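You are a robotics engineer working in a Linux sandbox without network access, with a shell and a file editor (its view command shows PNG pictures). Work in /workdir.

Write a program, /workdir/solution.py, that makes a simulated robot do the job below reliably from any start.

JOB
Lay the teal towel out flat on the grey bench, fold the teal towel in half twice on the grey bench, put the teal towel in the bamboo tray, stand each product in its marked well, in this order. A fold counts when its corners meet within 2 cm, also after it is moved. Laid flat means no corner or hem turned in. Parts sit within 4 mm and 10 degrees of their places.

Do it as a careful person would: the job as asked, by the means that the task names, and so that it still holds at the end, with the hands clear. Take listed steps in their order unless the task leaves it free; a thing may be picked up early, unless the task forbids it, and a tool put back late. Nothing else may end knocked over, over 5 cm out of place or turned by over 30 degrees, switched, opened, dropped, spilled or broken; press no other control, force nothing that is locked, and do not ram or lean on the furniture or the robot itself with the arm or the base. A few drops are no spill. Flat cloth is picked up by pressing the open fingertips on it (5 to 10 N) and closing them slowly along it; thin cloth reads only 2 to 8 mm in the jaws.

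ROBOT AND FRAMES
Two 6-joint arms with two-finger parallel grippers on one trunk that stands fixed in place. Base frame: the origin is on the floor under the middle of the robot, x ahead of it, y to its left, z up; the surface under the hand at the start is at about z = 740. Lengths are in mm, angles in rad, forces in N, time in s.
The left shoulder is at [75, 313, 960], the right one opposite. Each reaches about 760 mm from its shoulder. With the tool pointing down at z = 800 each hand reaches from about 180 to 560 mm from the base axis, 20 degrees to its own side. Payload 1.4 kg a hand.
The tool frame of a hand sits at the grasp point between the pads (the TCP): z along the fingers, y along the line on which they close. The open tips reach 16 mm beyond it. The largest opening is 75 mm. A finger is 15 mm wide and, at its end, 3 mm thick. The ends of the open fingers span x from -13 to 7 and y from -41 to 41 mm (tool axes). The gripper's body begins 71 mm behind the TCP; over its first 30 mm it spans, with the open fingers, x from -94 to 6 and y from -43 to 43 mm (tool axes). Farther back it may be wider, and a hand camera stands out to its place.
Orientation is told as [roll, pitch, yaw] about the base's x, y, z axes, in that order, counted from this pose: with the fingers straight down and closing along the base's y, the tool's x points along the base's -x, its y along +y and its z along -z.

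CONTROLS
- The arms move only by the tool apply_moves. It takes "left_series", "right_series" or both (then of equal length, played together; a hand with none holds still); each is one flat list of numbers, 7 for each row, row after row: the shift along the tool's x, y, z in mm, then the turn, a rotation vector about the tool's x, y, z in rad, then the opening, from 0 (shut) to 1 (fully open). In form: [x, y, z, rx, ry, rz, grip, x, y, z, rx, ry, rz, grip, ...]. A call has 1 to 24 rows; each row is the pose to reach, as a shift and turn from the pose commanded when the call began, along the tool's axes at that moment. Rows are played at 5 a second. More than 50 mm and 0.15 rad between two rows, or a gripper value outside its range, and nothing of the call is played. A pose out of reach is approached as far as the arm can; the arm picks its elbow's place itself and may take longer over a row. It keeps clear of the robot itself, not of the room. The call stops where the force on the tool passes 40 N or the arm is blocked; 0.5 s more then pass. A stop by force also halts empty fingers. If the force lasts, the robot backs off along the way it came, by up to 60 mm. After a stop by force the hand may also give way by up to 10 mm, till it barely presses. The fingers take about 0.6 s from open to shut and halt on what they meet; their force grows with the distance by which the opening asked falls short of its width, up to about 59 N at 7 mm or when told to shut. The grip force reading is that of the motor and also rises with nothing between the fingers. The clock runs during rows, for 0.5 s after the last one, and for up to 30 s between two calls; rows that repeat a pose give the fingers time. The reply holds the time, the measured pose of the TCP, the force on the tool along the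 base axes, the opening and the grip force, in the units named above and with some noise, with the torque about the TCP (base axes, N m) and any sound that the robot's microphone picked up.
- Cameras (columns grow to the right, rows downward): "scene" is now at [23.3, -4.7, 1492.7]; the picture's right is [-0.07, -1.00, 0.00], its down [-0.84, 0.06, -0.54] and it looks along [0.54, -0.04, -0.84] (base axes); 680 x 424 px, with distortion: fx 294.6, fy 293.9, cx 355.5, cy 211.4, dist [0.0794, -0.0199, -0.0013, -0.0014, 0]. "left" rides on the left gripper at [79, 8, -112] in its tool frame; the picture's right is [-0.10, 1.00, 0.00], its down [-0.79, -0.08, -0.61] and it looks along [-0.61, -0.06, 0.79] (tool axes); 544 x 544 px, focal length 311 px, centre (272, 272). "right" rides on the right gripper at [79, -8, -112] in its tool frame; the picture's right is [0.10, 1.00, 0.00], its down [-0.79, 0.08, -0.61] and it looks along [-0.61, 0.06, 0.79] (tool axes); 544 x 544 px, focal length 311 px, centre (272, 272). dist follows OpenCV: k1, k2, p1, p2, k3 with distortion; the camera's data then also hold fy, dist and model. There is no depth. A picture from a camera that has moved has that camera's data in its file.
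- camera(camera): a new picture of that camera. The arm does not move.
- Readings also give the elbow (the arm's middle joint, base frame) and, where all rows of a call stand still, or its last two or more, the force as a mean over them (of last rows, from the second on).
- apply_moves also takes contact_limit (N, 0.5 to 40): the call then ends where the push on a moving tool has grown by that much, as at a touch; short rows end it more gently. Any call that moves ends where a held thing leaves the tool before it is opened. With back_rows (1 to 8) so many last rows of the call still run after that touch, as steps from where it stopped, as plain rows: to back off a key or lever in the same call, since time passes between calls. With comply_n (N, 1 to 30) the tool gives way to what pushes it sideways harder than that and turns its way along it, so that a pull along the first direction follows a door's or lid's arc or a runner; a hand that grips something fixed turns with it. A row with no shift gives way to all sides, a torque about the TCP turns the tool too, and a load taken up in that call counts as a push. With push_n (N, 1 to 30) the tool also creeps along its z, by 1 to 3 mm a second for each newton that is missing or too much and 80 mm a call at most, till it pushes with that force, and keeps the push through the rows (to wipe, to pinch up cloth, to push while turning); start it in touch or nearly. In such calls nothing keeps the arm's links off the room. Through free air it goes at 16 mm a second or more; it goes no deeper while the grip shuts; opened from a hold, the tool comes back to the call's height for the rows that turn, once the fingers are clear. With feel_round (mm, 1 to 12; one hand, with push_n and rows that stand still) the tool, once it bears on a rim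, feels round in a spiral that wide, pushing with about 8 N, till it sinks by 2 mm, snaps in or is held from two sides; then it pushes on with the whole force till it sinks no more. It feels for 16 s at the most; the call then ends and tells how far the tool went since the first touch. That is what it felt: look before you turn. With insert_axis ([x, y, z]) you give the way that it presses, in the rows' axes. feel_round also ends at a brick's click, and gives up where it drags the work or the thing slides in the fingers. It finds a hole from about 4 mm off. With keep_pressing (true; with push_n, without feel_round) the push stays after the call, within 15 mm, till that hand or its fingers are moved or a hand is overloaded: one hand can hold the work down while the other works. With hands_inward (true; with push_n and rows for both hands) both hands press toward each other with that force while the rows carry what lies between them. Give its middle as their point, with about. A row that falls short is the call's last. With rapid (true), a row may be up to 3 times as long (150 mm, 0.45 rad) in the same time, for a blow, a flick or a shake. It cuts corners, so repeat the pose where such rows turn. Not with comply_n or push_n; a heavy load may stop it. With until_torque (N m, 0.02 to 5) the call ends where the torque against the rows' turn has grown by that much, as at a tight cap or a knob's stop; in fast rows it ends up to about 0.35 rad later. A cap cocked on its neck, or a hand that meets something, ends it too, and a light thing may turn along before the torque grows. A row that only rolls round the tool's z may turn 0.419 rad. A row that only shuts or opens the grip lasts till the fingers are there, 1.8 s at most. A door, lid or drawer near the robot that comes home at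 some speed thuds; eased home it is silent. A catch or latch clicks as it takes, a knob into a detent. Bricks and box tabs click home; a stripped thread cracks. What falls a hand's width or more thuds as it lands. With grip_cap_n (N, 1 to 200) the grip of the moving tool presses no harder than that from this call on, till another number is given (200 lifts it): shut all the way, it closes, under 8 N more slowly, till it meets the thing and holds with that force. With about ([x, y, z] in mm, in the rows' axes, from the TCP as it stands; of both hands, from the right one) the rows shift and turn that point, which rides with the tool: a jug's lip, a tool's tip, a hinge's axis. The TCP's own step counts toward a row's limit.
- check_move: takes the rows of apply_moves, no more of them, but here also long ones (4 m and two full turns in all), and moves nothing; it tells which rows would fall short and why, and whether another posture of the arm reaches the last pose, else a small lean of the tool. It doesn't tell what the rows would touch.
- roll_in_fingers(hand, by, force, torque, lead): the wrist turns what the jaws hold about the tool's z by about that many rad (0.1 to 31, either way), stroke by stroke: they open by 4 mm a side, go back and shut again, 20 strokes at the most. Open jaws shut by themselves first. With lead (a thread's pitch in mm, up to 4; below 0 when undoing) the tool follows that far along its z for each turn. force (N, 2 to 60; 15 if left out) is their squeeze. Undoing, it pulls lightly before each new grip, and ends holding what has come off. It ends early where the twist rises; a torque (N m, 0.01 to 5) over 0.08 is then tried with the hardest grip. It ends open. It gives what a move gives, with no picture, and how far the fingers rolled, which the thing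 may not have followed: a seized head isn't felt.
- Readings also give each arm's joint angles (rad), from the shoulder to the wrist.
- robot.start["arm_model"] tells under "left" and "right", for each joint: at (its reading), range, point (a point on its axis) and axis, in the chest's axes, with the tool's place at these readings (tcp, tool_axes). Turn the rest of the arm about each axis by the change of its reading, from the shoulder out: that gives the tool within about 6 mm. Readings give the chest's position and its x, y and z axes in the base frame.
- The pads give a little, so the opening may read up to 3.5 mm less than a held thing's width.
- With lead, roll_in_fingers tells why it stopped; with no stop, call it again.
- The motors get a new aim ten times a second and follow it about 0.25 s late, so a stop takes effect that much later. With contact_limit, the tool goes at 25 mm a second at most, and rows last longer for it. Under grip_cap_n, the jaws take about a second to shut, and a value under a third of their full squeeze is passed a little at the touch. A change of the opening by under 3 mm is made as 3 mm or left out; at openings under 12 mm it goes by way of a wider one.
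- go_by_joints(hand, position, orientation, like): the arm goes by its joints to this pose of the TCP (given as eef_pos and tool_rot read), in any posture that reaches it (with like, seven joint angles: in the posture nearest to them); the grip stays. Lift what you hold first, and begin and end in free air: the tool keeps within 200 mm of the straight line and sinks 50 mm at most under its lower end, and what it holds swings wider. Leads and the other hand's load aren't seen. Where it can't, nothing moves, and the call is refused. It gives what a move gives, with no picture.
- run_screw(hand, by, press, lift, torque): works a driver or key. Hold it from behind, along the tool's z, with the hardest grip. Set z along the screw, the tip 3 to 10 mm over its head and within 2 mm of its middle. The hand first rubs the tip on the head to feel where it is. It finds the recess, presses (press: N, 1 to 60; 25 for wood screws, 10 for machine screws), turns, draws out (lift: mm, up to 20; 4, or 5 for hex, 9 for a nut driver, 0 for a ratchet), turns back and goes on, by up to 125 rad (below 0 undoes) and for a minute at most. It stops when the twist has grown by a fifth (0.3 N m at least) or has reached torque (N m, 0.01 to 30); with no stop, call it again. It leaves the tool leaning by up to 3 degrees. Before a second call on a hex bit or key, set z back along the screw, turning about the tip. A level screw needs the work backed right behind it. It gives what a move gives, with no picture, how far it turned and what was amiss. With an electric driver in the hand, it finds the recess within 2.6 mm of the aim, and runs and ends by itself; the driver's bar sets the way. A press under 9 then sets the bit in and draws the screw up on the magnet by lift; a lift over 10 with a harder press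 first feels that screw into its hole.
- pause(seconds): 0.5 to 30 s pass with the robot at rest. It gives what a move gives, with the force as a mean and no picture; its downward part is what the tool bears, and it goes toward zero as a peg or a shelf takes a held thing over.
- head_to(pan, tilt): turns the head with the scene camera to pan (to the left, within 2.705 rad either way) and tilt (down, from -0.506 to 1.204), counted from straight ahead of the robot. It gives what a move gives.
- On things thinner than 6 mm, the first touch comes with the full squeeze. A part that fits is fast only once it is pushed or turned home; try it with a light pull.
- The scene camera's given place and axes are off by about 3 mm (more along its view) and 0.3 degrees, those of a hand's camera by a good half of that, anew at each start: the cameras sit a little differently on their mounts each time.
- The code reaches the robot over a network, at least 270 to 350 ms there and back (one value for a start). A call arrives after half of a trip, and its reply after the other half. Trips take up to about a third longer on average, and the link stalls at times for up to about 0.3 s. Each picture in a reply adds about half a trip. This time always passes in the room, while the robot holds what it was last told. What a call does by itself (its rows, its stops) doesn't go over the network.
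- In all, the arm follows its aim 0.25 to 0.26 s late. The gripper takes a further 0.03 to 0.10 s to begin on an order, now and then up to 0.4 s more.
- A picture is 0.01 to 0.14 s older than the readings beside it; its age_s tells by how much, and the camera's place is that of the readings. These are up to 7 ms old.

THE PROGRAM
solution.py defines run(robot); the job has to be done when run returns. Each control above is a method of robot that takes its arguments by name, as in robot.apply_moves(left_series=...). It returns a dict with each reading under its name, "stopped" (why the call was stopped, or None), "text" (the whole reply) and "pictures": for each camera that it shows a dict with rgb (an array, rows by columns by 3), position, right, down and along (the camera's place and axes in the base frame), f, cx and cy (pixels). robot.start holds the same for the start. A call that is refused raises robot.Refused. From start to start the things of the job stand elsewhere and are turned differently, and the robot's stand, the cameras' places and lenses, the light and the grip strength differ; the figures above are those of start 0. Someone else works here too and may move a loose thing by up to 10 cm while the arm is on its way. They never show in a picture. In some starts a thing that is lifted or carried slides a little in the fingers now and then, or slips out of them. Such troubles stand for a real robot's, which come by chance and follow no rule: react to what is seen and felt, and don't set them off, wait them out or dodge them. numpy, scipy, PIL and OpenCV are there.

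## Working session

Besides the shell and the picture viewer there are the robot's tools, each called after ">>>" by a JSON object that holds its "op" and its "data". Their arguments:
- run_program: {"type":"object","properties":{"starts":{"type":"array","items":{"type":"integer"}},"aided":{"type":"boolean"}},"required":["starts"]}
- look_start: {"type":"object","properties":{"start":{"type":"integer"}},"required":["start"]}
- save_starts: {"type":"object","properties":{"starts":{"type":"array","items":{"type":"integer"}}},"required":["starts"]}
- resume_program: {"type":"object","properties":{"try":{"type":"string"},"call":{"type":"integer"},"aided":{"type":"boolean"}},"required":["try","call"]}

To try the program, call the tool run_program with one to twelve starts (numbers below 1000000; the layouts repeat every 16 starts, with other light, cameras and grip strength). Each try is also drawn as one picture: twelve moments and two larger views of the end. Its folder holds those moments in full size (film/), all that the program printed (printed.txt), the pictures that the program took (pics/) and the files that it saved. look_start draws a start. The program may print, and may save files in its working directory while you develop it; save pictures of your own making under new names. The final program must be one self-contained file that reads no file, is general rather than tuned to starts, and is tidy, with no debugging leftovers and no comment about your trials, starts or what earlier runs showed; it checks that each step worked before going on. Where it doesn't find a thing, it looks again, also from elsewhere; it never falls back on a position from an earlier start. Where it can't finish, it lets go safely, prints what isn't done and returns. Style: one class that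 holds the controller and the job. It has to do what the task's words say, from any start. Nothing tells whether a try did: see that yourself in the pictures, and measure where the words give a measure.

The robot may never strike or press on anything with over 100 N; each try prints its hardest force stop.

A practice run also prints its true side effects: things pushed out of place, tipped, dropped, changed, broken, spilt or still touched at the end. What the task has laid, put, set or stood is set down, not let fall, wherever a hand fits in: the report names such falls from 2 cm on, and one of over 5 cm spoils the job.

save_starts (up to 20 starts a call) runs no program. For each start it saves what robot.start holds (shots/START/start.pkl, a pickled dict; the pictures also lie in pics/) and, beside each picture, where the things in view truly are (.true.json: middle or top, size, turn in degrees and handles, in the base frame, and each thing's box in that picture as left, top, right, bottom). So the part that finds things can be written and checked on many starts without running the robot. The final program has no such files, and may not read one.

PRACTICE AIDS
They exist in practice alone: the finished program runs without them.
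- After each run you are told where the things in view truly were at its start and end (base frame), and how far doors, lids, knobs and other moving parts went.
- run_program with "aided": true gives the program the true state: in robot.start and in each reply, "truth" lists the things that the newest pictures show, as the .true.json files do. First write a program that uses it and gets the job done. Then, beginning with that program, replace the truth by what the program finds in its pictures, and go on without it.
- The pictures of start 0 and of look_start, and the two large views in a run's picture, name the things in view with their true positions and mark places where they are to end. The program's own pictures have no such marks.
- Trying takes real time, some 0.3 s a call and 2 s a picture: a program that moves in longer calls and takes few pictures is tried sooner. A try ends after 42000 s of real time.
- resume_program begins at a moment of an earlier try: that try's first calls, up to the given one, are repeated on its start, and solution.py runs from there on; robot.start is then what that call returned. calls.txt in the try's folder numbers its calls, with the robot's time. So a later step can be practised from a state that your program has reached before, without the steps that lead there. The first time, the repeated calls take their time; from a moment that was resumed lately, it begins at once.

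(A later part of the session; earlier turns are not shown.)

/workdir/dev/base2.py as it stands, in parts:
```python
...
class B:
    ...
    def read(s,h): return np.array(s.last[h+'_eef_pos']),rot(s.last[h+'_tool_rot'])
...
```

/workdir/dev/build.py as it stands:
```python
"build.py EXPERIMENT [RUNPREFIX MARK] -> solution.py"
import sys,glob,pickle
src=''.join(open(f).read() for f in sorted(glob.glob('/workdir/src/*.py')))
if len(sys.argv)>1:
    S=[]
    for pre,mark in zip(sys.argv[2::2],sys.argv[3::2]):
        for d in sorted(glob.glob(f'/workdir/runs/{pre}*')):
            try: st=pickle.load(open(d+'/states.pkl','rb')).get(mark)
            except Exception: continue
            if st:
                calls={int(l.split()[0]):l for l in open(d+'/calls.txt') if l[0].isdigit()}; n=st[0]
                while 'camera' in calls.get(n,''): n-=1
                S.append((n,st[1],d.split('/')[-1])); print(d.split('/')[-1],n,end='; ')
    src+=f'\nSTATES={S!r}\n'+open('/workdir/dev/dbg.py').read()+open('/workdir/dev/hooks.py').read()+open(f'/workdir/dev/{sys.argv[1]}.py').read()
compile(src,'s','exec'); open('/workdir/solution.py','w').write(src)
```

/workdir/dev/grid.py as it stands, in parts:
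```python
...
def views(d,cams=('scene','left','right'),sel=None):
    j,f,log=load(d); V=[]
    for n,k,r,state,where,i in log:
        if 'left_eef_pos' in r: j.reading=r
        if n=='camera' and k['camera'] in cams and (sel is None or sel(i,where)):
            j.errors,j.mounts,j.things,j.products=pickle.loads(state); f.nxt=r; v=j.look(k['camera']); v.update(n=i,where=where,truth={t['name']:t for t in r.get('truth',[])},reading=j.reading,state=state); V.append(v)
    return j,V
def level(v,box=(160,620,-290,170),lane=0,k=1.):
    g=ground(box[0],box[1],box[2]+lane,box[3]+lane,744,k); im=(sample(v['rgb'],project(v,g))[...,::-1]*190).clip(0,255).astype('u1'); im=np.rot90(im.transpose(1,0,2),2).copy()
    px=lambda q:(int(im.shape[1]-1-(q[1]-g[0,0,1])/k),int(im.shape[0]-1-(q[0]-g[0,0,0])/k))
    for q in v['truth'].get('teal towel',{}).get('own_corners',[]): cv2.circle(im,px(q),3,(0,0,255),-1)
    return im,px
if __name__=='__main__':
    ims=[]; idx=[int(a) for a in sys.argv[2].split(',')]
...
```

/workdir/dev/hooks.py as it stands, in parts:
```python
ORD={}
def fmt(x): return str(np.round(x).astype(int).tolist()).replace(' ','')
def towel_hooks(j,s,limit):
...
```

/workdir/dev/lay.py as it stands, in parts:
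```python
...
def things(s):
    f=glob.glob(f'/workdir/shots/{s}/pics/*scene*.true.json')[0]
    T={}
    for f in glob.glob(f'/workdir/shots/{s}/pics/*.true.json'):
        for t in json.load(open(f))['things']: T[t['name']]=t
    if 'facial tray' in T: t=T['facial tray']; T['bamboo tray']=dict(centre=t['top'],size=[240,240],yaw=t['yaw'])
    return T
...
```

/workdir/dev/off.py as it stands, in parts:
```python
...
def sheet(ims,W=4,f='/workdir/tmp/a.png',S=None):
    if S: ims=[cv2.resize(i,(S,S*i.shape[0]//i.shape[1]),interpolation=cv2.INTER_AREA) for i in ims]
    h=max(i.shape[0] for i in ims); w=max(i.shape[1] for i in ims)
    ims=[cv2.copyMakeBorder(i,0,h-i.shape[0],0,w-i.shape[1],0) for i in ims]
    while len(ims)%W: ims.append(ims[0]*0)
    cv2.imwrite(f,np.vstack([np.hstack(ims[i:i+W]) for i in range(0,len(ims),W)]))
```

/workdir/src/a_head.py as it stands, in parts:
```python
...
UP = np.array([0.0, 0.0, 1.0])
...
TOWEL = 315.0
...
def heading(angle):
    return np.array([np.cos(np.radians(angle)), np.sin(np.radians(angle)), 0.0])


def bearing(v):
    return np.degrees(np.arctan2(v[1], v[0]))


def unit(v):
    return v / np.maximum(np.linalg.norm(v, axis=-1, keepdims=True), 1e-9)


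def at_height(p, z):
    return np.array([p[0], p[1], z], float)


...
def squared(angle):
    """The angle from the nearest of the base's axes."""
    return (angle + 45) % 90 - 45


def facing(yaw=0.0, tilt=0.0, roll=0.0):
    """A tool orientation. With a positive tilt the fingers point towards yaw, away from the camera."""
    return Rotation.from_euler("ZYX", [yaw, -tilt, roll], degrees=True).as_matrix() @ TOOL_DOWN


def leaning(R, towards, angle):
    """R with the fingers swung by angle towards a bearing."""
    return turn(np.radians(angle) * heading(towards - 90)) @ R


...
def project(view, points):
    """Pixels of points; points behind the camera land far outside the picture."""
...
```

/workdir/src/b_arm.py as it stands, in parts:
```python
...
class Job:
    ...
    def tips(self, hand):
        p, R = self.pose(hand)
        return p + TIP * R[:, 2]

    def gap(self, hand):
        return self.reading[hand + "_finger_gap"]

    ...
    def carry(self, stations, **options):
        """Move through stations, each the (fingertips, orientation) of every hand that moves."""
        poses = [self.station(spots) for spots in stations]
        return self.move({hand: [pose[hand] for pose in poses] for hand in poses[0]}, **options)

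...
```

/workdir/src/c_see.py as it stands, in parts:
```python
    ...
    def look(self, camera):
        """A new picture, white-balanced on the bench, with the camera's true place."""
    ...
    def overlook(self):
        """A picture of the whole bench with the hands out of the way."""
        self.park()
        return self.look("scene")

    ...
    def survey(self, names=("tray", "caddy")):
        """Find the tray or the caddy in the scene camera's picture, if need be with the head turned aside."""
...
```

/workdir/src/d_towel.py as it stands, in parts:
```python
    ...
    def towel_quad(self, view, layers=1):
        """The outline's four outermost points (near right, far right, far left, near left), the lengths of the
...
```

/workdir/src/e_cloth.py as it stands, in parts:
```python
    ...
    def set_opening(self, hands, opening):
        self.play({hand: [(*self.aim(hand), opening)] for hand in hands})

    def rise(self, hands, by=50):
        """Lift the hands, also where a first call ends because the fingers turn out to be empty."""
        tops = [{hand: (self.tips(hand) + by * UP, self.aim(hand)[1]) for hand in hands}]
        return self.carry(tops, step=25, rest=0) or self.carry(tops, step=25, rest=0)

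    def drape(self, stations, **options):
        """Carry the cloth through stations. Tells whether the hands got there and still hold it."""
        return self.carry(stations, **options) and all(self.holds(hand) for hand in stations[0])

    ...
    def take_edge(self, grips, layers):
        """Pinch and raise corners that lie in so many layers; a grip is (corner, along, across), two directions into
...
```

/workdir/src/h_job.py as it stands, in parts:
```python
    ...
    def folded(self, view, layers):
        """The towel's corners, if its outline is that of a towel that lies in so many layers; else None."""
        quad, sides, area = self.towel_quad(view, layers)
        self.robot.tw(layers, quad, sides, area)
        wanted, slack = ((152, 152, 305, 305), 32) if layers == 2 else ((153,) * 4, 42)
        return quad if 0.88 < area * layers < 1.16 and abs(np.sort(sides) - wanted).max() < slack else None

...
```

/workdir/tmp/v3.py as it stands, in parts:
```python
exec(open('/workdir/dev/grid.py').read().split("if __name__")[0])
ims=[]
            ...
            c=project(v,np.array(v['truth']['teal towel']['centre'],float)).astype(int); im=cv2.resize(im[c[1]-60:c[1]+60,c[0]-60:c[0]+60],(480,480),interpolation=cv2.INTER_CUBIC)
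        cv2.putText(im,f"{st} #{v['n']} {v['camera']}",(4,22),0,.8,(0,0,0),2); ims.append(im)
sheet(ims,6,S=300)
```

View /workdir/tmp/a.png

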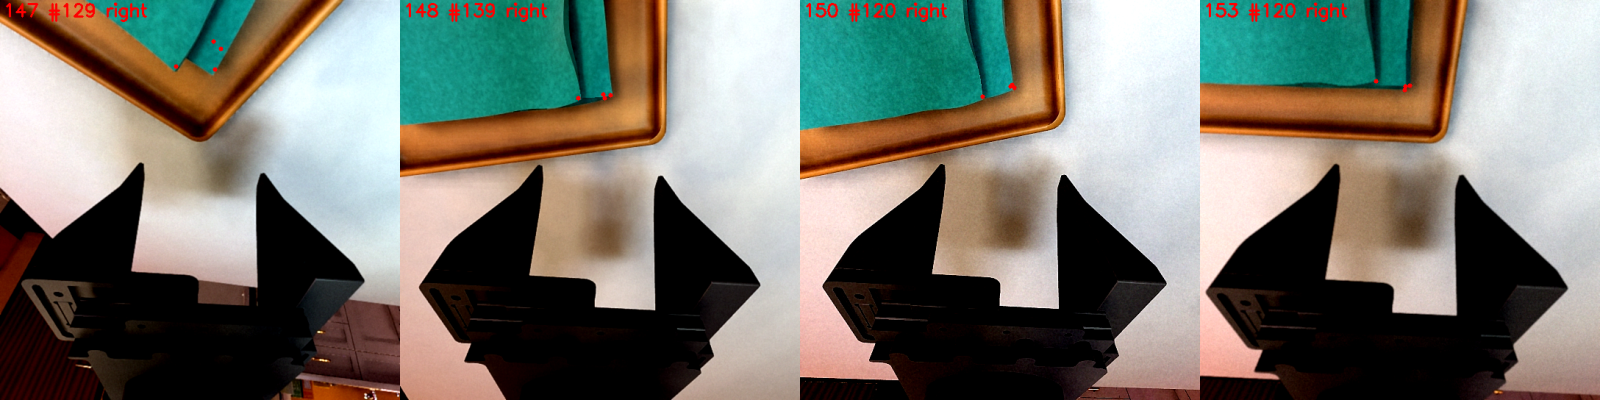

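```bash
cd /workdir && cat > tmp/v4.py <<'E'
exec(open('/workdir/dev/grid.py').read().split("if __name__")[0])
ims=[]
for st,n in ((147,129),(148,139),(150,120),(153,120)):
    j,V=views(f'/workdir/runs/070_start{st}',('right','scene'),lambda i,w:n-17<i<n+18)
    k=next(i for i,v in enumerate(V) if v['n']==n)
    print([(v['n'],v['camera'],v['where'][1:]) for v in V])
    for v in V[k-2:k]+[v for v in V[k+1:] if v['camera']=='right'][:1]:
        g=v['rgb'][...,::-1]; im=(g*190).clip(0,255).astype('u1').copy()
        if v['camera']=='scene':
            c=project(v,np.array(v['truth']['teal towel']['centre'],float)).astype(int); im=cv2.resize(im[c[1]-50:c[1]+50,c[0]-50:c[0]+50],(544,544),interpolation=cv2.INTER_CUBIC)
        else:
            for q in v['truth']['teal towel']['own_corners']: cv2.circle(im,tuple(project(v,np.array(q,float)).astype(int).tolist()),3,(0,0,255),-1)
        im=((im.astype(float)-60)*1.7).clip(0,255).astype('u1')
        cv2.putText(im,f"{st} #{v['n']} {v['camera']}",(4,22),0,.8,(0,0,255),2); ims.append(im)
sheet(ims,6,S=300)
E
python3 tmp/v4.py | cut -c1-300
```

```text
[(115, 'scene', ['overlook', 'survey']), (117, 'right', ['take_edge', 'put_in_tray']), (127, 'scene', ['overlook', 'survey']), (129, 'right', ['corner_gap', 'stow']), (131, 'scene', ['overlook', 'survey']), (132, 'scene', ['overlook', 'lay_flat']), (134, 'right', ['take_corner', 'spread']), (141, 's
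[(125, 'scene', ['overlook', 'survey']), (127, 'right', ['take_edge', 'put_in_tray']), (137, 'scene', ['overlook', 'survey']), (139, 'right', ['corner_gap', 'stow']), (141, 'scene', ['overlook', 'survey']), (142, 'scene', ['overlook', 'lay_flat']), (144, 'right', ['take_corner', 'spread']), (151, 's
[(106, 'scene', ['overlook', 'survey']), (108, 'right', ['take_edge', 'put_in_tray']), (118, 'scene', ['overlook', 'survey']), (120, 'right', ['corner_gap', 'stow']), (122, 'scene', ['overlook', 'survey']), (123, 'scene', ['overlook', 'lay_flat']), (125, 'right', ['take_corner', 'spread']), (132, 's
[(106, 'scene', ['overlook', 'survey']), (108, 'right', ['take_edge', 'put_in_tray']), (118, 'scene', ['overlook', 'survey']), (120, 'right', ['corner_gap', 'stow']), (122, 'scene', ['overlook', 'survey']), (123, 'scene', ['overlook', 'lay_flat']), (125, 'right', ['take_corner', 'spread']), (132, 's
```

View /workdir/tmp/a.png

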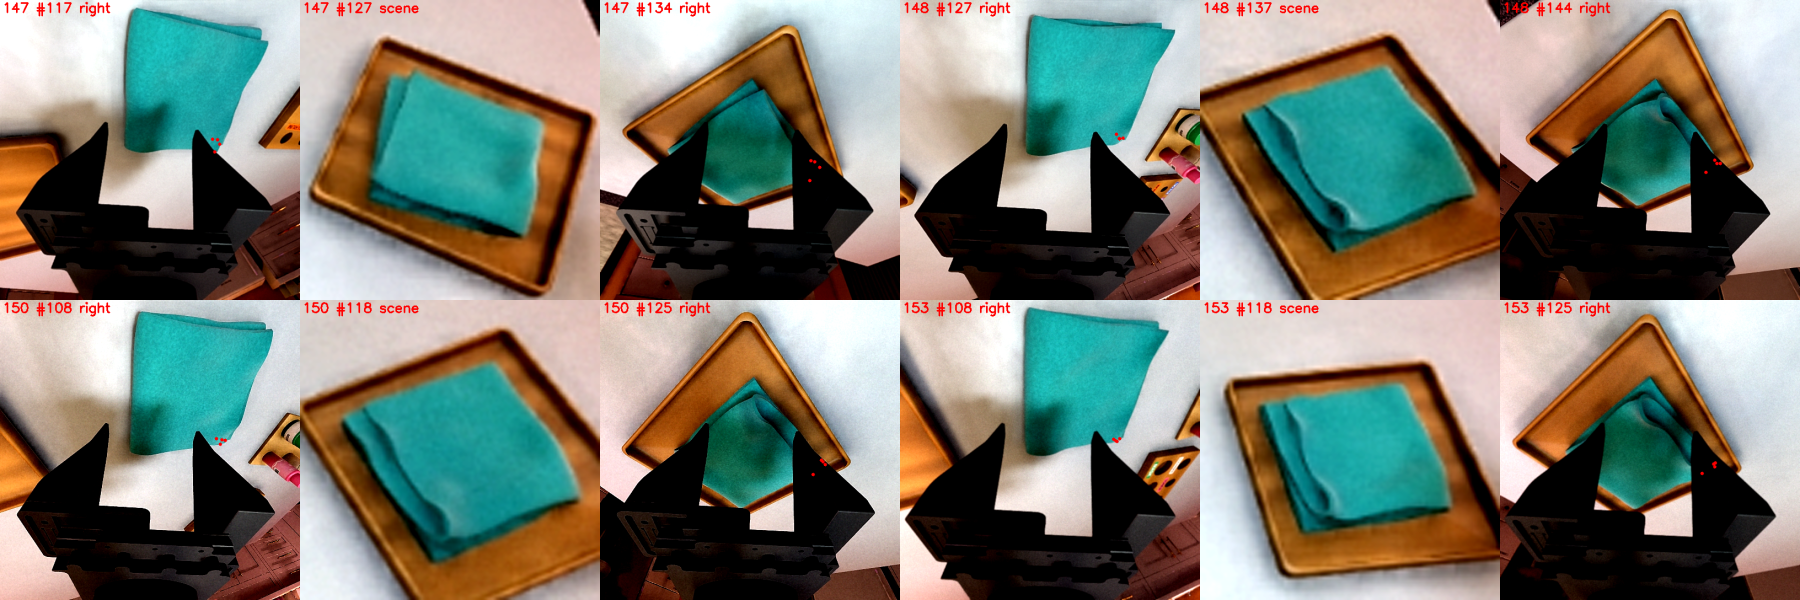

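```bash
cd /workdir && cat > dev/x24.py <<'E'
def order(s):
    c=np.array(s.truth['teal towel']['own_corners']); a=c[:,2].argmin(); d=max(((a+1)%4,(a-1)%4),key=lambda i:c[i,2]); b=(2*a-d)%4; ORD['o']=[a,b,(a+2)%4,d]
def main(j,s):
    towel_hooks(j,s,9999)
    q=j.folded(j.survey(['tray']),4); q=np.roll(q,2-(q@heading(45)).argmax(),0); order(s)
    along,across=unit(q[3]-q[0]),unit(q[1]-q[0]); F=np.array([along,across,UP]).T
    def show(tag,cam='scene'):
        j.look(cam); c=np.array(s.truth['teal towel']['own_corners'])[ORD['o']]
        ORD.setdefault('A',c[0]); print(tag,fmt((c[0]-ORD['A'])@F),fmt((c[1:]-c[0])@F),end='|')
    show('0'); rise=j.rise
    def r(hands,by=50):
        if by==28: show('pinch%.1f'%j.gap('right'),'right')
        x=rise(hands,by)
        if by==28: show('rise','right')
        return x
    j.rise=r
    holding=j.take_edge({'right':(q[0],along,across)},4)
    tray=j.things['tray']; yaw=squared(tray[2]); middle=at_height(tray,0)+(holding['right'][0]-TOWEL/4)*heading(yaw)
    way=[(at_height(j.tips('right'),790),leaning(facing(bearing(across)),bearing(along),25))]
    way+=[(middle+back*heading(yaw+90)+z*UP,leaning(facing(yaw),yaw+90,lean)) for back,z,lean in ((110,820,20),(40,812,20),(-35,805,20),(-62,768,25))]
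    way.insert(1,(way[0][0]*.7+way[1][0]*.3,way[0][1]))
    for i,spot in enumerate(way):
        j.drape([{'right':spot}],step=12); show('w%d'%i,'right')
        if i==1: F=np.array([heading(yaw+90),heading(yaw),UP]).T
    j.set_opening(['right'],55); show('open','right'); j.rise(['right'],60); show('up','right')
E
python3 dev/build.py x24 070_start150 tw106 070_start148 tw125 070_start153 tw106 070_start147 tw115
```

```text
070_start150 105; 070_start148 124; 070_start153 105; 070_start147 114; 
```

>>> {"op": "resume_program", "data": {"try": "070_start150", "call": 105, "aided": true}}

```text
start 150: the program ran to its end; ended at 270 s after 26 calls; force stops 0; side effects: none; picture: runs/072_start150/film.png
truly, at the start (base frame, mm): teal towel middle [404.0, 1.0, 758.0], its own corners [[280.0, -23.0, 743.0], [403.0, -98.0, 743.0], [526.0, -28.0, 743.0], [370.0, 110.0, 743.0]], 35% lying open; grey bench top [600.0, -55.0, 740.0], turned -90.0 degrees; facial tray top [407.0, -380.0, 745.0], turned -73.0 degrees; facial caddy middle [656.0, 152.0, 750.0], turned 155.0 degrees; small cleanser bottle middle [472.0, 240.0, 792.0], turned -99.0 degrees; small toner bottle middle [461.0, 173.0, 788.0], turned -99.0 degrees; small serum bottle middle [482.0, 307.0, 781.0], turned -99.0 degrees; small mask jar middle [394.0, 183.0, 769.0], turned -99.0 degrees; small cream jar middle [415.0, 318.0, 768.0], turned -99.0 degrees; small eye gel vial middle [405.0, 250.0, 776.0], turned -99.0 degrees; bamboo tray middle [407.0, -380.0, 751.0], turned -73.0 degrees; goods board middle [438.0, 245.0, 744.0], turned -99.0 degrees
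truly, at the end (base frame, mm): teal towel middle [419.0, -369.0, 757.0], its own corners [[469.0, -275.0, 749.0], [467.0, -273.0, 755.0], [467.0, -273.0, 761.0], [475.0, -294.0, 766.0]], 26% lying open; grey bench top [600.0, -55.0, 740.0], turned -90.0 degrees; facial tray top [407.0, -380.0, 745.0], turned -73.0 degrees; facial caddy middle [656.0, 152.0, 750.0], turned 155.0 degrees; small cleanser bottle middle [472.0, 240.0, 792.0], turned -99.0 degrees; small toner bottle middle [461.0, 173.0, 788.0], turned -99.0 degrees; small serum bottle middle [482.0, 307.0, 781.0], turned -99.0 degrees; small mask jar middle [394.0, 183.0, 769.0], turned -99.0 degrees; small cream jar middle [415.0, 318.0, 768.0], turned -99.0 degrees; small eye gel vial middle [405.0, 250.0, 776.0], turned -99.0 degrees; bamboo tray middle [407.0, -380.0, 751.0], turned -73.0 degrees; goods board middle [438.0, 245.0, 744.0], turned -99.0 degrees
0 [0,0,0] [[7,-1,6],[9,-4,11],[-6,-2,18]]|pinch7.8 [1,1,0] [[6,-2,6],[8,-4,11],[-7,-1,18]]|rise [1,1,0] [[6,-2,6],[8,-4,11],[-10,-1,18]]|w0 [0,1,0] [[6,-1,6],[8,-4,11],[-12,-1,18]]|w1 [-53,4,0] [[7,-1,6],[8,-4,11],[-11,-1,18]]|w2 [-182,-29,0] [[6,0,6],[8,-3,11],[-12,-3,18]]|w3 [-225,-36,2] [[6,-2,3],[8,-4,9],[-13,-2,28]]|w4 [-298,-35,6] [[3,-1,6],[3,-1,11],[-18,1,17]]|w5 [-306,-36,6] [[3,-1,6],[3,-1,12],[-21,1,17]]|open [-306,-36,6] [[3,-1,6],[3,-1,12],[-20,0,17]]|up [-306,-36,6] [[3,-1,6],[3,-1,12],[-20,0,17]]|
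```

>>> {"op": "resume_program", "data": {"try": "070_start153", "call": 105, "aided": true}}

```text
start 153: the program ran to its end; ended at 291 s after 26 calls; force stops 0; side effects: none; picture: runs/073_start153/film.png
truly, at the start (base frame, mm): teal towel middle [404.0, -49.0, 758.0], its own corners [[280.0, -73.0, 743.0], [403.0, -148.0, 743.0], [526.0, -78.0, 743.0], [370.0, 60.0, 743.0]], 35% lying open; grey bench top [600.0, -105.0, 740.0], turned -90.0 degrees; facial tray top [383.0, -418.0, 745.0], turned -87.0 degrees; facial caddy middle [637.0, 104.0, 750.0], turned -6.0 degrees; small cleanser bottle middle [482.0, 204.0, 792.0], turned -89.0 degrees; small toner bottle middle [483.0, 136.0, 788.0], turned -89.0 degrees; small serum bottle middle [480.0, 272.0, 781.0], turned -89.0 degrees; small mask jar middle [415.0, 135.0, 769.0], turned -89.0 degrees; small cream jar middle [412.0, 271.0, 768.0], turned -89.0 degrees; small eye gel vial middle [414.0, 203.0, 776.0], turned -89.0 degrees; bamboo tray middle [383.0, -418.0, 751.0], turned -87.0 degrees; goods board middle [448.0, 204.0, 744.0], turned -89.0 degrees
truly, at the end (base frame, mm): teal towel middle [396.0, -412.0, 757.0], its own corners [[467.0, -331.0, 750.0], [464.0, -327.0, 756.0], [464.0, -330.0, 761.0], [462.0, -350.0, 766.0]], 27% lying open; grey bench top [600.0, -105.0, 740.0], turned -90.0 degrees; facial tray top [383.0, -418.0, 745.0], turned -87.0 degrees; facial caddy middle [637.0, 104.0, 750.0], turned -6.0 degrees; small cleanser bottle middle [482.0, 204.0, 792.0], turned -89.0 degrees; small toner bottle middle [483.0, 136.0, 788.0], turned -89.0 degrees; small serum bottle middle [480.0, 272.0, 781.0], turned -89.0 degrees; small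 mask jar middle [415.0, 135.0, 769.0], turned -89.0 degrees; small cream jar middle [412.0, 271.0, 768.0], turned -89.0 degrees; small eye gel vial middle [414.0, 203.0, 776.0], turned -89.0 degrees; bamboo tray middle [383.0, -418.0, 751.0], turned -87.0 degrees; goods board middle [448.0, 204.0, 744.0], turned -89.0 degrees
0 [0,0,0] [[8,-3,4],[-1,-3,10],[-10,-9,15]]|pinch7.2 [8,-2,0] [[8,-3,5],[-1,-3,10],[-13,-6,16]]|rise [7,-1,0] [[8,-4,5],[-2,-4,10],[-15,-8,15]]|w0 [-2,-1,0] [[9,-4,5],[-1,-4,10],[-14,-8,15]]|w1 [-43,2,0] [[8,-5,5],[-1,-4,10],[-15,-8,15]]|w2 [-153,-17,-1] [[8,-4,5],[-1,-3,11],[-12,-9,16]]|w3 [-196,-18,-1] [[8,-4,3],[2,-3,11],[-15,-8,23]]|w4 [-273,-15,4] [[4,-3,5],[2,-4,11],[-17,-8,16]]|w5 [-284,-18,5] [[4,-3,5],[1,-3,10],[-19,-7,15]]|open [-284,-18,4] [[4,-3,6],[1,-3,11],[-19,-6,16]]|up [-284,-18,4] [[4,-3,6],[1,-3,11],[-19,-6,16]]|
```

```bash
ls -ld --time-style=full-iso /workdir/runs/07[2-9]*
```

```text
drwxr-xr-x 4 agent agent 4096 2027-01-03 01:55:31.750792500 +0000 /workdir/runs/072_start150
drwxr-xr-x 4 agent agent 4096 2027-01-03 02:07:11.486822014 +0000 /workdir/runs/073_start153
```

```bash
cd /workdir && cat > dev/x24.py <<'E'
def order(s):
    c=np.array(s.truth['teal towel']['own_corners']); a=c[:,2].argmin(); d=max(((a+1)%4,(a-1)%4),key=lambda i:c[i,2]); b=(2*a-d)%4; ORD['o']=[a,b,(a+2)%4,d]
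LEAN=-12
def main(j,s):
    towel_hooks(j,s,9999)
    q=j.folded(j.survey(['tray']),4); q=np.roll(q,2-(q@heading(45)).argmax(),0); order(s)
    along,across=unit(q[3]-q[0]),unit(q[1]-q[0]); F=np.array([along,across,UP]).T
    def show(tag,cam='scene'):
        j.look(cam); c=np.array(s.truth['teal towel']['own_corners'])[ORD['o']]
        ORD.setdefault('A',c[0]); print(tag,fmt(((c[0]-ORD['A'])@F)[:1]),fmt(((c[1:]-c[0])@F)[:,:2]),end='|')
    rise=j.rise
    def r(hands,by=50):
        if by!=28: return rise(hands,by)
        G=j.tips('right')
        j.carry([{'right':(G+a*along+z*UP,leaning(facing(bearing(across)),bearing(along),l))} for a,z,l in ((3,8,25),(8,22,LEAN))],step=12)
        show('rise%.1f'%j.gap('right'),'right')
    j.rise=r
    holding=j.take_edge({'right':(q[0],along,across)},4)
    tray=j.things['tray']; yaw=squared(tray[2]); middle=at_height(tray,0)+(holding['right'][0]-TOWEL/4)*heading(yaw)
    way=[(at_height(j.tips('right'),790),leaning(facing(bearing(across)),bearing(along),LEAN))]
    way+=[(middle+back*heading(yaw+90)+z*UP,leaning(facing(yaw),yaw+90,lean)) for back,z,lean in ((110,820,LEAN),(-35,805,LEAN),(-55,775,LEAN),(-56,767,25))]
    for i,spot in enumerate(way):
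        j.drape([{'right':spot}],step=12)
        if i==1: F=np.array([heading(yaw+90),heading(yaw),UP]).T
        if i: show('w%d'%i,'right')
    j.set_opening(['right'],55); j.rise(['right'],60); show('up','right'); j.overlook()
E
python3 dev/build.py x24 070_start150 tw106 070_start148 tw125 070_start153 tw106 070_start147 tw115
```

```text
070_start150 105; 070_start148 124; 070_start153 105; 070_start147 114; 
```

>>> {"op": "resume_program", "data": {"try": "070_start150", "call": 105, "aided": true}}

```text
start 150: the program ran to its end; ended at 273 s after 22 calls; force stops 0; side effects: none; picture: runs/074_start150/film.png
truly, at the start (base frame, mm): teal towel middle [404.0, 1.0, 758.0], its own corners [[280.0, -23.0, 743.0], [403.0, -98.0, 743.0], [526.0, -28.0, 743.0], [370.0, 110.0, 743.0]], 35% lying open; grey bench top [600.0, -55.0, 740.0], turned -90.0 degrees; facial tray top [407.0, -380.0, 745.0], turned -73.0 degrees; facial caddy middle [656.0, 152.0, 750.0], turned 155.0 degrees; small cleanser bottle middle [472.0, 240.0, 792.0], turned -99.0 degrees; small toner bottle middle [461.0, 173.0, 788.0], turned -99.0 degrees; small serum bottle middle [482.0, 307.0, 781.0], turned -99.0 degrees; small mask jar middle [394.0, 183.0, 769.0], turned -99.0 degrees; small cream jar middle [415.0, 318.0, 768.0], turned -99.0 degrees; small eye gel vial middle [405.0, 250.0, 776.0], turned -99.0 degrees; bamboo tray middle [407.0, -380.0, 751.0], turned -73.0 degrees; goods board middle [438.0, 245.0, 744.0], turned -99.0 degrees
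truly, at the end (base frame, mm): teal towel middle [411.0, -375.0, 757.0], its own corners [[456.0, -280.0, 749.0], [453.0, -276.0, 754.0], [453.0, -275.0, 760.0], [458.0, -292.0, 766.0]], 27% lying open; grey bench top [600.0, -55.0, 740.0], turned -90.0 degrees; facial tray top [407.0, -380.0, 745.0], turned -73.0 degrees; facial caddy middle [656.0, 152.0, 750.0], turned 155.0 degrees; small cleanser bottle middle [472.0, 240.0, 792.0], turned -99.0 degrees; small toner bottle middle [461.0, 173.0, 788.0], turned -99.0 degrees; small serum bottle middle [482.0, 307.0, 781.0], turned -99.0 degrees; small mask jar middle [394.0, 183.0, 769.0], turned -99.0 degrees; small cream jar middle [415.0, 318.0, 768.0], turned -99.0 degrees; small eye gel vial middle [405.0, 250.0, 776.0], turned -99.0 degrees; bamboo tray middle [407.0, -380.0, 751.0], turned -73.0 degrees; goods board middle [438.0, 245.0, 744.0], turned -99.0 degrees
rise6.2 [0] [[6,-2],[8,-5],[-7,-2]]|w1 [-189] [[7,-1],[9,-3],[-5,-3]]|w2 [-309] [[6,-1],[7,-1],[-8,0]]|w3 [-314] [[6,-1],[7,-1],[-9,-1]]|w4 [-313] [[5,-2],[6,-1],[-13,-2]]|up [-313] [[5,-2],[6,-1],[-12,-2]]|
```

>>> {"op": "resume_program", "data": {"try": "070_start153", "call": 105, "aided": true}}

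```text
start 153: the program ran to its end; ended at 293 s after 22 calls; force stops 0; side effects: none; picture: runs/075_start153/film.png
truly, at the start (base frame, mm): teal towel middle [404.0, -49.0, 758.0], its own corners [[280.0, -73.0, 743.0], [403.0, -148.0, 743.0], [526.0, -78.0, 743.0], [370.0, 60.0, 743.0]], 35% lying open; grey bench top [600.0, -105.0, 740.0], turned -90.0 degrees; facial tray top [383.0, -418.0, 745.0], turned -87.0 degrees; facial caddy middle [637.0, 104.0, 750.0], turned -6.0 degrees; small cleanser bottle middle [482.0, 204.0, 792.0], turned -89.0 degrees; small toner bottle middle [483.0, 136.0, 788.0], turned -89.0 degrees; small serum bottle middle [480.0, 272.0, 781.0], turned -89.0 degrees; small mask jar middle [415.0, 135.0, 769.0], turned -89.0 degrees; small cream jar middle [412.0, 271.0, 768.0], turned -89.0 degrees; small eye gel vial middle [414.0, 203.0, 776.0], turned -89.0 degrees; bamboo tray middle [383.0, -418.0, 751.0], turned -87.0 degrees; goods board middle [448.0, 204.0, 744.0], turned -89.0 degrees
truly, at the end (base frame, mm): teal towel middle [389.0, -415.0, 757.0], its own corners [[458.0, -336.0, 750.0], [454.0, -330.0, 755.0], [456.0, -333.0, 760.0], [453.0, -346.0, 766.0]], 27% lying open; grey bench top [600.0, -105.0, 740.0], turned -90.0 degrees; facial tray top [383.0, -418.0, 745.0], turned -87.0 degrees; facial caddy middle [637.0, 104.0, 750.0], turned -6.0 degrees; small cleanser bottle middle [482.0, 204.0, 792.0], turned -89.0 degrees; small toner bottle middle [483.0, 136.0, 788.0], turned -89.0 degrees; small serum bottle middle [480.0, 272.0, 781.0], turned -89.0 degrees; small mask jar middle [415.0, 135.0, 769.0], turned -89.0 degrees; small cream jar middle [412.0, 271.0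, 768.0], turned -89.0 degrees; small eye gel vial middle [414.0, 203.0, 776.0], turned -89.0 degrees; bamboo tray middle [383.0, -418.0, 751.0], turned -87.0 degrees; goods board middle [448.0, 204.0, 744.0], turned -89.0 degrees
rise6.4 [0] [[8,-4],[-1,-2],[-13,-6]]|w1 [-164] [[8,-4],[0,-2],[-9,-7]]|w2 [-289] [[6,-4],[3,-2],[-9,-7]]|w3 [-292] [[6,-4],[3,-2],[-9,-7]]|w4 [-292] [[6,-4],[3,-2],[-9,-8]]|up [-292] [[6,-4],[3,-2],[-10,-6]]|
```

```bash
cd /workdir && cat > tmp/f1z.py <<'E'
import re,glob,numpy as np
def nums(s): return np.array([float(x) for x in re.findall(r'-?\d+\.?\d*',s)])
for d in sorted(glob.glob('/workdir/runs/069*')+glob.glob('/workdir/runs/07[01]*')):
    L=open(d+'/out.txt').read().split('\n'); P=open(d+'/printed.txt').read()
    res=re.findall(r'f1 (\S+)',P); rows={'l':[], 'r':[]}; k=0; pin={}; last={}; st={}
    for l in L:
        m=re.match(r'(\d+) \S+ (\S+) ([lr]) tips \[(.*?)\] err \[(.*?)\].*gap (\S+)',l)
        if not m: continue
        w,h=m[2],m[3]; t,e=nums(m[4]),nums(m[5])
        if w=='pinch/take_edge/fold': pin[h]=(t,float(m[6])); st[h]=[]
        if w=='carry/drape/fold': last[h]=(t,e); st[h].append(t)
        if w.startswith('fold/fold_twice') and h=='r':
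            k+=1
            if k<=2: print(d[-12:],k,'pinz %.0f %.0f'%(pin['l'][0][2],pin['r'][0][2]),'gap',pin['l'][1],pin['r'][1],'span %.0f'%np.linalg.norm(pin['l'][0]-pin['r'][0]),[int(np.linalg.norm(a-b)) for a,b in zip(st['l'],st['r'])],'z %.0f %.0f'%(last['l'][0][2],last['r'][0][2]),'ez %.1f %.1f'%(last['l'][1][2],last['r'][1][2]),res[0] if k==1 and res else (re.findall(r'\|(?:f2)? (\[\[\S+ \d+)',P) or [''])[0])
E
python3 tmp/f1z.py | sort -k2,2 -s
```

```text
069_start128 1 pinz 744 746 gap 4.8 4.5 span 279 [275, 274, 278, 274] z 763 756 ez 6.8 -0.1 [[14,-1],[-20,21]]
069_start129 1 pinz 749 745 gap 4.3 4.0 span 264 [271, 274, 273, 274] z 755 753 ez -1.4 -2.5 [[4,3],[-9,2]]
069_start130 1 pinz 740 746 gap 4.7 3.7 span 267 [264, 262, 265, 260] z 754 757 ez -1.7 1.2 [[9,-3],[-17,11]]
069_start131 1 pinz 746 743 gap 3.4 5.0 span 270 [263, 263, 268, 264] z 756 756 ez 0.1 0.0 [[9,0],[-8,1]]
069_start132 1 pinz 746 740 gap 3.9 3.9 span 274 [267, 267, 273, 273] z 756 755 ez -0.2 -0.7 [[8,2],[-8,8]]
069_start133 1 pinz 746 741 gap 4.0 5.0 span 261 [262, 264, 263, 263] z 755 756 ez -0.5 0.3 [[8,-7],[18,-12]]
069_start134 1 pinz 746 744 gap 5.1 4.8 span 271 [270, 272, 272, 272] z 756 756 ez -0.5 -0.5 [[10,-5],[-13,9]]
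069_start136 1 pinz 742 743 gap 5.1 4.0 span 278 [269, 269, 269, 269] z 754 755 ez -2.0 -0.7 [[8,-2],[-6,1]]
069_start139 1 pinz 745 744 gap 5.0 4.2 span 275 [273, 273, 276, 274] z 758 756 ez 2.1 0.0 [[3,2],[-9,1]]
069_start140 1 pinz 749 742 gap 4.2 3.8 span 269 [260, 261, 270, 265] z 760 755 ez 3.6 -1.0 [[5,6],[-14,4]]
069_start142 1 pinz 747 741 gap 3.9 5.1 span 270 [276, 276, 276, 274] z 756 757 ez 0.4 0.6 [[4,1],[-11,4]]
070_start144 1 pinz 746 741 gap 5.0 4.8 span 279 [274, 274, 280, 280] z 756 757 ez 0.5 1.3 [[8,6],[-11,8]]
070_start145 1 pinz 746 743 gap 4.0 4.0 span 276 [276, 276, 280, 281] z 754 758 ez -2.5 1.9 [[5,-7],[-8,2]]
070_start146 1 pinz 744 745 gap 4.0 4.0 span 268 [273, 272, 274, 271] z 752 754 ez -3.6 -1.5 [[11,-3],[-10,10]]
070_start147 1 pinz 740 743 gap 3.9 4.7 span 275 [271, 270, 271, 268] z 754 757 ez -1.3 0.7 [[6,-3],[-9,5]]
070_start148 1 pinz 749 740 gap 5.3 4.9 span 262 [269, 269, 270, 269] z 757 756 ez 0.9 -0.1 [[3,1],[-8,7]]
070_start150 1 pinz 748 744 gap 3.8 5.1 span 271 [268, 268, 277, 275] z 756 756 ez 0.4 0.0 [[8,-1],[-12,5]]
070_start151 1 pinz 749 743 gap 4.4 4.9 span 265 [267, 267, 270, 268] z 756 758 ez 0.3 1.8 [[2,6],[-15,14]]
070_start152 1 pinz 743 740 gap 5.4 3.8 span 271 [273, 274, 269, 264] z 757 757 ez 0.7 0.7 [[6,2],[-9,7]]
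070_start153 1 pinz 746 740 gap 4.0 4.0 span 266 [269, 270, 273, 268] z 757 755 ez 0.7 -1.0 [[4,-11],[-17,6]]
070_start154 1 pinz 746 740 gap 5.0 5.0 span 274 [263, 264, 270, 268] z 757 758 ez 1.3 1.7 [[9,-1],[6,24]]
070_start155 1 pinz 744 742 gap 4.1 4.1 span 278 [271, 271, 279, 279] z 756 757 ez 0.6 0.7 [[6,-3],[-17,12]]
071_start160 1 pinz 745 741 gap 3.9 5.1 span 278 [268, 268, 280, 279] z 757 757 ez 0.9 1.0 [[7,-3],[-13,8]]
071_start162 1 pinz 744 742 gap 4.0 4.8 span 263 [267, 268, 266, 263] z 757 756 ez 1.3 -0.1 [[5,-2],[-8,2]]
071_start163 1 pinz 741 742 gap 4.2 4.7 span 265 [264, 263, 262, 261] z 757 756 ez 1.1 0.3 [[-3,-3],[-12,-3]]
071_start164 1 pinz 746 742 gap 4.6 5.0 span 269 [273, 273, 270, 267] z 756 757 ez 0.4 1.0 [[8,-2],[-12,5]]
071_start166 1 pinz 746 745 gap 5.0 4.8 span 265 [266, 267, 267, 264] z 757 756 ez 1.0 -0.0 [[7,-9],[-19,11]]
071_start167 1 pinz 751 744 gap 4.4 5.0 span 269 [272, 272, 278, 275] z 762 755 ez 5.4 -0.7 [[10,-55],[-21,-53]]
071_start170 1 pinz 744 740 gap 3.9 3.9 span 277 [270, 268, 268, 263] z 758 757 ez 2.6 1.1 [[10,-50],[-2,-79]]
071_start171 1 pinz 745 743 gap 4.9 4.1 span 272 [274, 273, 273, 269] z 756 764 ez -0.1 7.7 [[6,0],[-10,8]]
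071_start172 1 pinz 748 740 gap 2.9 4.0 span 266 [271, 269, 270, 265] z 760 756 ez 4.2 -0.2 [[7,10],[-15,2]]
071_start173 1 pinz 741 754 gap 4.0 4.7 span 259 [258, 258, 259, 256] z 754 761 ez -1.7 4.5 [[6,4],[-11,11]]
069_start129 2 pinz 755 751 gap 6.9 5.7 span 78 [82, 80, 81, 79] z 767 763 ez 3.5 -0.4 [[4,6],[-3,2],[-20,0]] 24
069_start130 2 pinz 748 754 gap 5.9 4.7 span 92 [94, 94, 96, 87] z 764 770 ez 0.3 6.3 [[10,-2],[0,6],[-15,5]] 26
069_start131 2 pinz 754 748 gap 7.0 4.3 span 91 [95, 94, 92, 88] z 768 769 ez 4.8 5.4 [[7,0],[2,11],[-15,6]] 22
069_start132 2 pinz 753 747 gap 7.6 6.2 span 78 [78, 77, 77, 76] z 769 762 ez 5.5 -0.5 [[8,5],[7,3],[-2,-3]] 12
069_start133 2 pinz 751 748 gap 5.8 4.2 span 79 [83, 83, 83, 84] z 766 763 ez 2.7 -0.1 [[8,-5],[-20,-17],[-10,-7]] 30
069_start134 2 pinz 753 753 gap 4.2 6.6 span 77 [82, 83, 82, 73] z 772 768 ez 8.1 4.5 [[9,-2],[9,-8],[-15,-20]] 30
069_start136 2 pinz 750 753 gap 4.2 6.5 span 96 [99, 97, 93, 93] z 768 765 ez 4.6 2.3 [[8,0],[4,-6],[-12,-6]] 20
069_start139 2 pinz 752 750 gap 4.2 6.4 span 90 [92, 90, 90, 88] z 774 765 ez 10.1 1.6 [[3,5],[7,8],[-6,0]] 15
069_start140 2 pinz 755 748 gap 7.0 12.9 span 71 [75, 74, 73, 68] z 776 769 ez 12.9 5.5 [[6,6],[12,-2],[-5,-4]] 17
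069_start142 2 pinz 752 747 gap 7.0 6.6 span 96 [98, 99, 100, 96] z 770 765 ez 6.6 1.8 [[5,3],[3,7],[-6,3]] 11
070_start144 2 pinz 753 748 gap 6.7 7.2 span 76 [78, 78, 80, 78] z 768 763 ez 4.8 0.1 [[7,9],[14,2],[-6,0]] 21
070_start145 2 pinz 754 747 gap 7.2 4.8 span 86 [97, 96, 97, 93] z 764 767 ez 1.0 3.8 [[5,-1],[-5,6],[-17,9]] 25
070_start146 2 pinz 750 754 gap 6.2 4.6 span 78 [82, 83, 82, 74] z 763 769 ez -0.2 5.9 [[10,-1],[2,5],[-17,0]] 27
070_start147 2 pinz 750 749 gap 4.7 6.2 span 92 [93, 94, 89, 86] z 767 765 ez 3.5 1.9 [[6,-3],[9,4],[-31,7]] 40
070_start148 2 pinz 755 747 gap 7.0 5.8 span 77 [80, 79, 79, 75] z 772 767 ez 8.7 3.4 [[4,4],[7,-1],[-6,-5]] 14
070_start150 2 pinz 754 752 gap 6.5 4.6 span 85 [91, 91, 91, 83] z 773 768 ez 9.5 4.9 [[8,-2],[10,-4],[-3,-5]] 13
070_start151 2 pinz 757 750 gap 6.0 8.3 span 60 [61, 63, 65, 59] z 777 766 ez 13.4 3.2 [[3,8],[16,4],[-6,-1]] 22
070_start152 2 pinz 750 745 gap 4.8 7.7 span 96 [91, 90, 89, 88] z 768 765 ez 4.4 1.6 [[5,4],[11,4],[-5,1]] 16
070_start153 2 pinz 752 748 gap 6.8 6.4 span 87 [94, 94, 94, 85] z 774 768 ez 10.6 4.5 [[8,-4],[-1,-5],[-9,-11]] 18
070_start155 2 pinz 754 748 gap 3.8 4.9 span 80 [85, 83, 83, 79] z 768 767 ez 4.6 3.9 [[7,0],[-10,6],[-18,-2]] 25
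071_start160 2 pinz 751 748 gap 7.4 7.0 span 82 [85, 84, 86, 83] z 767 759 ez 8.5 0.5 [[7,1],[4,5],[-4,-2]] 11
071_start163 2 pinz 754 747 gap 7.4 8.6 span 91 [93, 94, 91, 85] z 767 765 ez 8.7 6.7 [[-3,-2],[12,2],[-6,6]] 19
071_start164 2 pinz 752 747 gap 4.3 6.2 span 90 [92, 91, 90, 80] z 769 763 ez 10.8 4.3 [[9,-1],[9,-6],[-6,-8]] 16
071_start166 2 pinz 750 752 gap 6.2 6.5 span 79 [81, 81, 81, 72] z 768 762 ez 9.6 3.6 [[9,-2],[11,-5],[4,-16]] 17
071_start171 2 pinz 752 749 gap 7.0 6.5 span 77 [80, 80, 78, 76] z 767 762 ez 8.7 3.3 [[8,1],[10,-5],[-2,-6]] 12
071_start172 2 pinz 754 747 gap 7.2 6.5 span 74 [73, 73, 72, 68] z 772 764 ez 13.0 5.8 [[7,10],[8,-2],[-4,0]] 14
071_start173 2 pinz 747 756 gap 6.5 6.5 span 69 [70, 69, 67, 65] z 759 767 ez 0.7 8.3 [[5,4],[9,4],[-36,-1]] 46
```

```bash
cd /workdir && cat > tmp/v5.py <<'E'
exec(open('/workdir/dev/grid.py').read().split("if __name__")[0])
ims=[]
for d,a,b in (('071_start168',0,10),('070_start154',0,10),('071_start171',0,5),('071_start161',0,2),('070_start155',-7,-4)):
    j,V=views(f'/workdir/runs/{d}',('scene',),lambda i,w:w[2:3]==['lay_flat'] and w[1]=='overlook')
    if d=='070_start154': V=V[1:]
    F=[l for l in open(f'/workdir/runs/{d}/out.txt') if l.startswith('FLAT')]
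    for v in V[a:b]:
        im,_=level(v,lane=0); q,L,ar=j.towel_quad(v)
        cv2.putText(im,f"{d[-3:]} #{v['n']} {ar:.2f}",(4,22),0,.8,(0,0,0),2); ims.append(im)
sheet(ims,10,S=200)
E
python3 tmp/v5.py; grep "FLAT\|smooth/\|redrape" runs/071_start168/out.txt | grep "FLAT\|press/smooth.* l \|cam right" | cut -c1-130 | uniq -w3 | head -40
```

```text
FLAT 0.828 [293. 293. 296. 278.] [True, True, True, True] [[240.0, -181.0], [232.0, 96.0]]
41 112.2 press/smooth/lay_flat l tips [256.6  83.9 757.8] err [ 1.6  4.3 -0.1] [ 1.  -0.8 -0. ] F [0.3, -0.3, 0.3] gap 0.0
42 114.1 press/smooth/lay_flat l tips [256.5  81.1 742.5] err [ 3.4  6.  10.6] [ 1.1 -0.8 -0. ] F [0.0, 3.5, 10.9] gap 0.0
FLAT 0.909 [303. 292. 314. 303.] [True, True, True, True] [[228.0, -203.0], [214.0, 99.0]]
48 128.3 press/smooth/lay_flat l tips [238.8  85.  753.8] err [ 2.7  2.7 -4.2] [ 0.9 -0.8 -0.3] F [1.0, 0.4, 0.2] gap 0.0
49 130.2 press/smooth/lay_flat l tips [236.5  84.3 742.8] err [ 3.4  4.9 10.8] [ 1.  -0.8 -0. ] F [0.4, 2.5, 13.7] gap 0.0
FLAT 0.924 [305. 294. 312. 308.] [True, True, True, True] [[219.0, -207.0], [210.0, 102.0]]
55 cam right look/take_edge/redrape [[217, -209, 748], [524, -162, 743], [508, 131, 769], [210, 103, 746]] 770.0 0.93
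FLAT 0.901 [283. 299. 296. 308.] [True, True, True, True] [[264.0, -204.0], [260.0, 104.0]]
68 179.4 press/smooth/lay_flat l tips [277.6  85.6 754.1] err [-1.9  1.8 -3.9] [ 0.9 -0.7 -0.1] F [-3.9, 2.8, 1.9] gap 0.0
69 181.2 press/smooth/lay_flat l tips [279.9  85.3 742.5] err [-1.4  3.5 10.6] [ 0.9 -0.5 -0. ] F [-2.3, 2.8, 11.2] gap 0.0
FLAT 0.935 [286. 306. 310. 305.] [True, True, True, True] [[227.0, -213.0], [225.0, 92.0]]
75 195.9 press/smooth/lay_flat l tips [245.5  76.6 752.6] err [ 1.   3.9 -5.3] [ 1.1 -0.7  0.1] F [-0.5, -0.7, -0.5] gap 0.0
76 197.7 press/smooth/lay_flat l tips [245.2  73.8 743.2] err [ 2.   5.3 11.3] [ 1.1 -0.6  0.2] F [-1.6, 4.5, 12.7] gap 0.0
FLAT 0.941 [287. 305. 310. 305.] [True, True, True, True] [[218.0, -212.0], [221.0, 93.0]]
82 cam right look/take_edge/redrape [[236, -216, 743], [510, -224, 743], [536, 85, 743], [220, 93, 743]] 761.0 0.95
FLAT 0.897 [261. 310. 309. 305.] [True, True, True, True] [[260.0, -199.0], [259.0, 106.0]]
95 248.2 press/smooth/lay_flat l tips [280.   85.1 754.9] err [ 2.9  0.6 -3.1] [0.  0.1 0. ] F [-0.5, 0.4, 0.8] gap 0.0
96 250.1 press/smooth/lay_flat l tips [279.1  83.8 742.4] err [ 4.8 -0.  10.4] [-0.  -0.1  0. ] F [0.5, 1.8, 12.4] gap 0.0
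FLAT 0.929 [286. 310. 309. 304.] [True, True, True, True] [[226.0, -211.0], [222.0, 93.0]]
102 264.5 press/smooth/lay_flat l tips [241.9  73.7 755.1] err [ 0.3  1.2 -2.9] [ 0.1 -0.   0. ] F [0.5, 0.4, 0.9] gap 0.0
103 266.4 press/smooth/lay_flat l tips [241.4  72.8 742.9] err [ 0.2  1.4 11. ] [0.5 0.4 0.1] F [-1.0, 3.7, 15.1] gap 0.0
FLAT 0.94 [289. 308. 310. 306.] [True, True, True, True] [[221.0, -212.0], [219.0, 94.0]]
109 cam right look/take_edge/redrape [[238, -217, 743], [512, -224, 743], [533, 89, 743], [217, 92, 743]] 760.0 0.95
FLAT 0.977 [305. 300. 300. 311.] [True, True, True, True] [[249.0, -220.0], [247.0, 90.0]]
    self.robot.p('FLAT', round(area, 3), sides.round(), [bool(f) for f in free], quad[[0, 3], :2].round().tolist())
```

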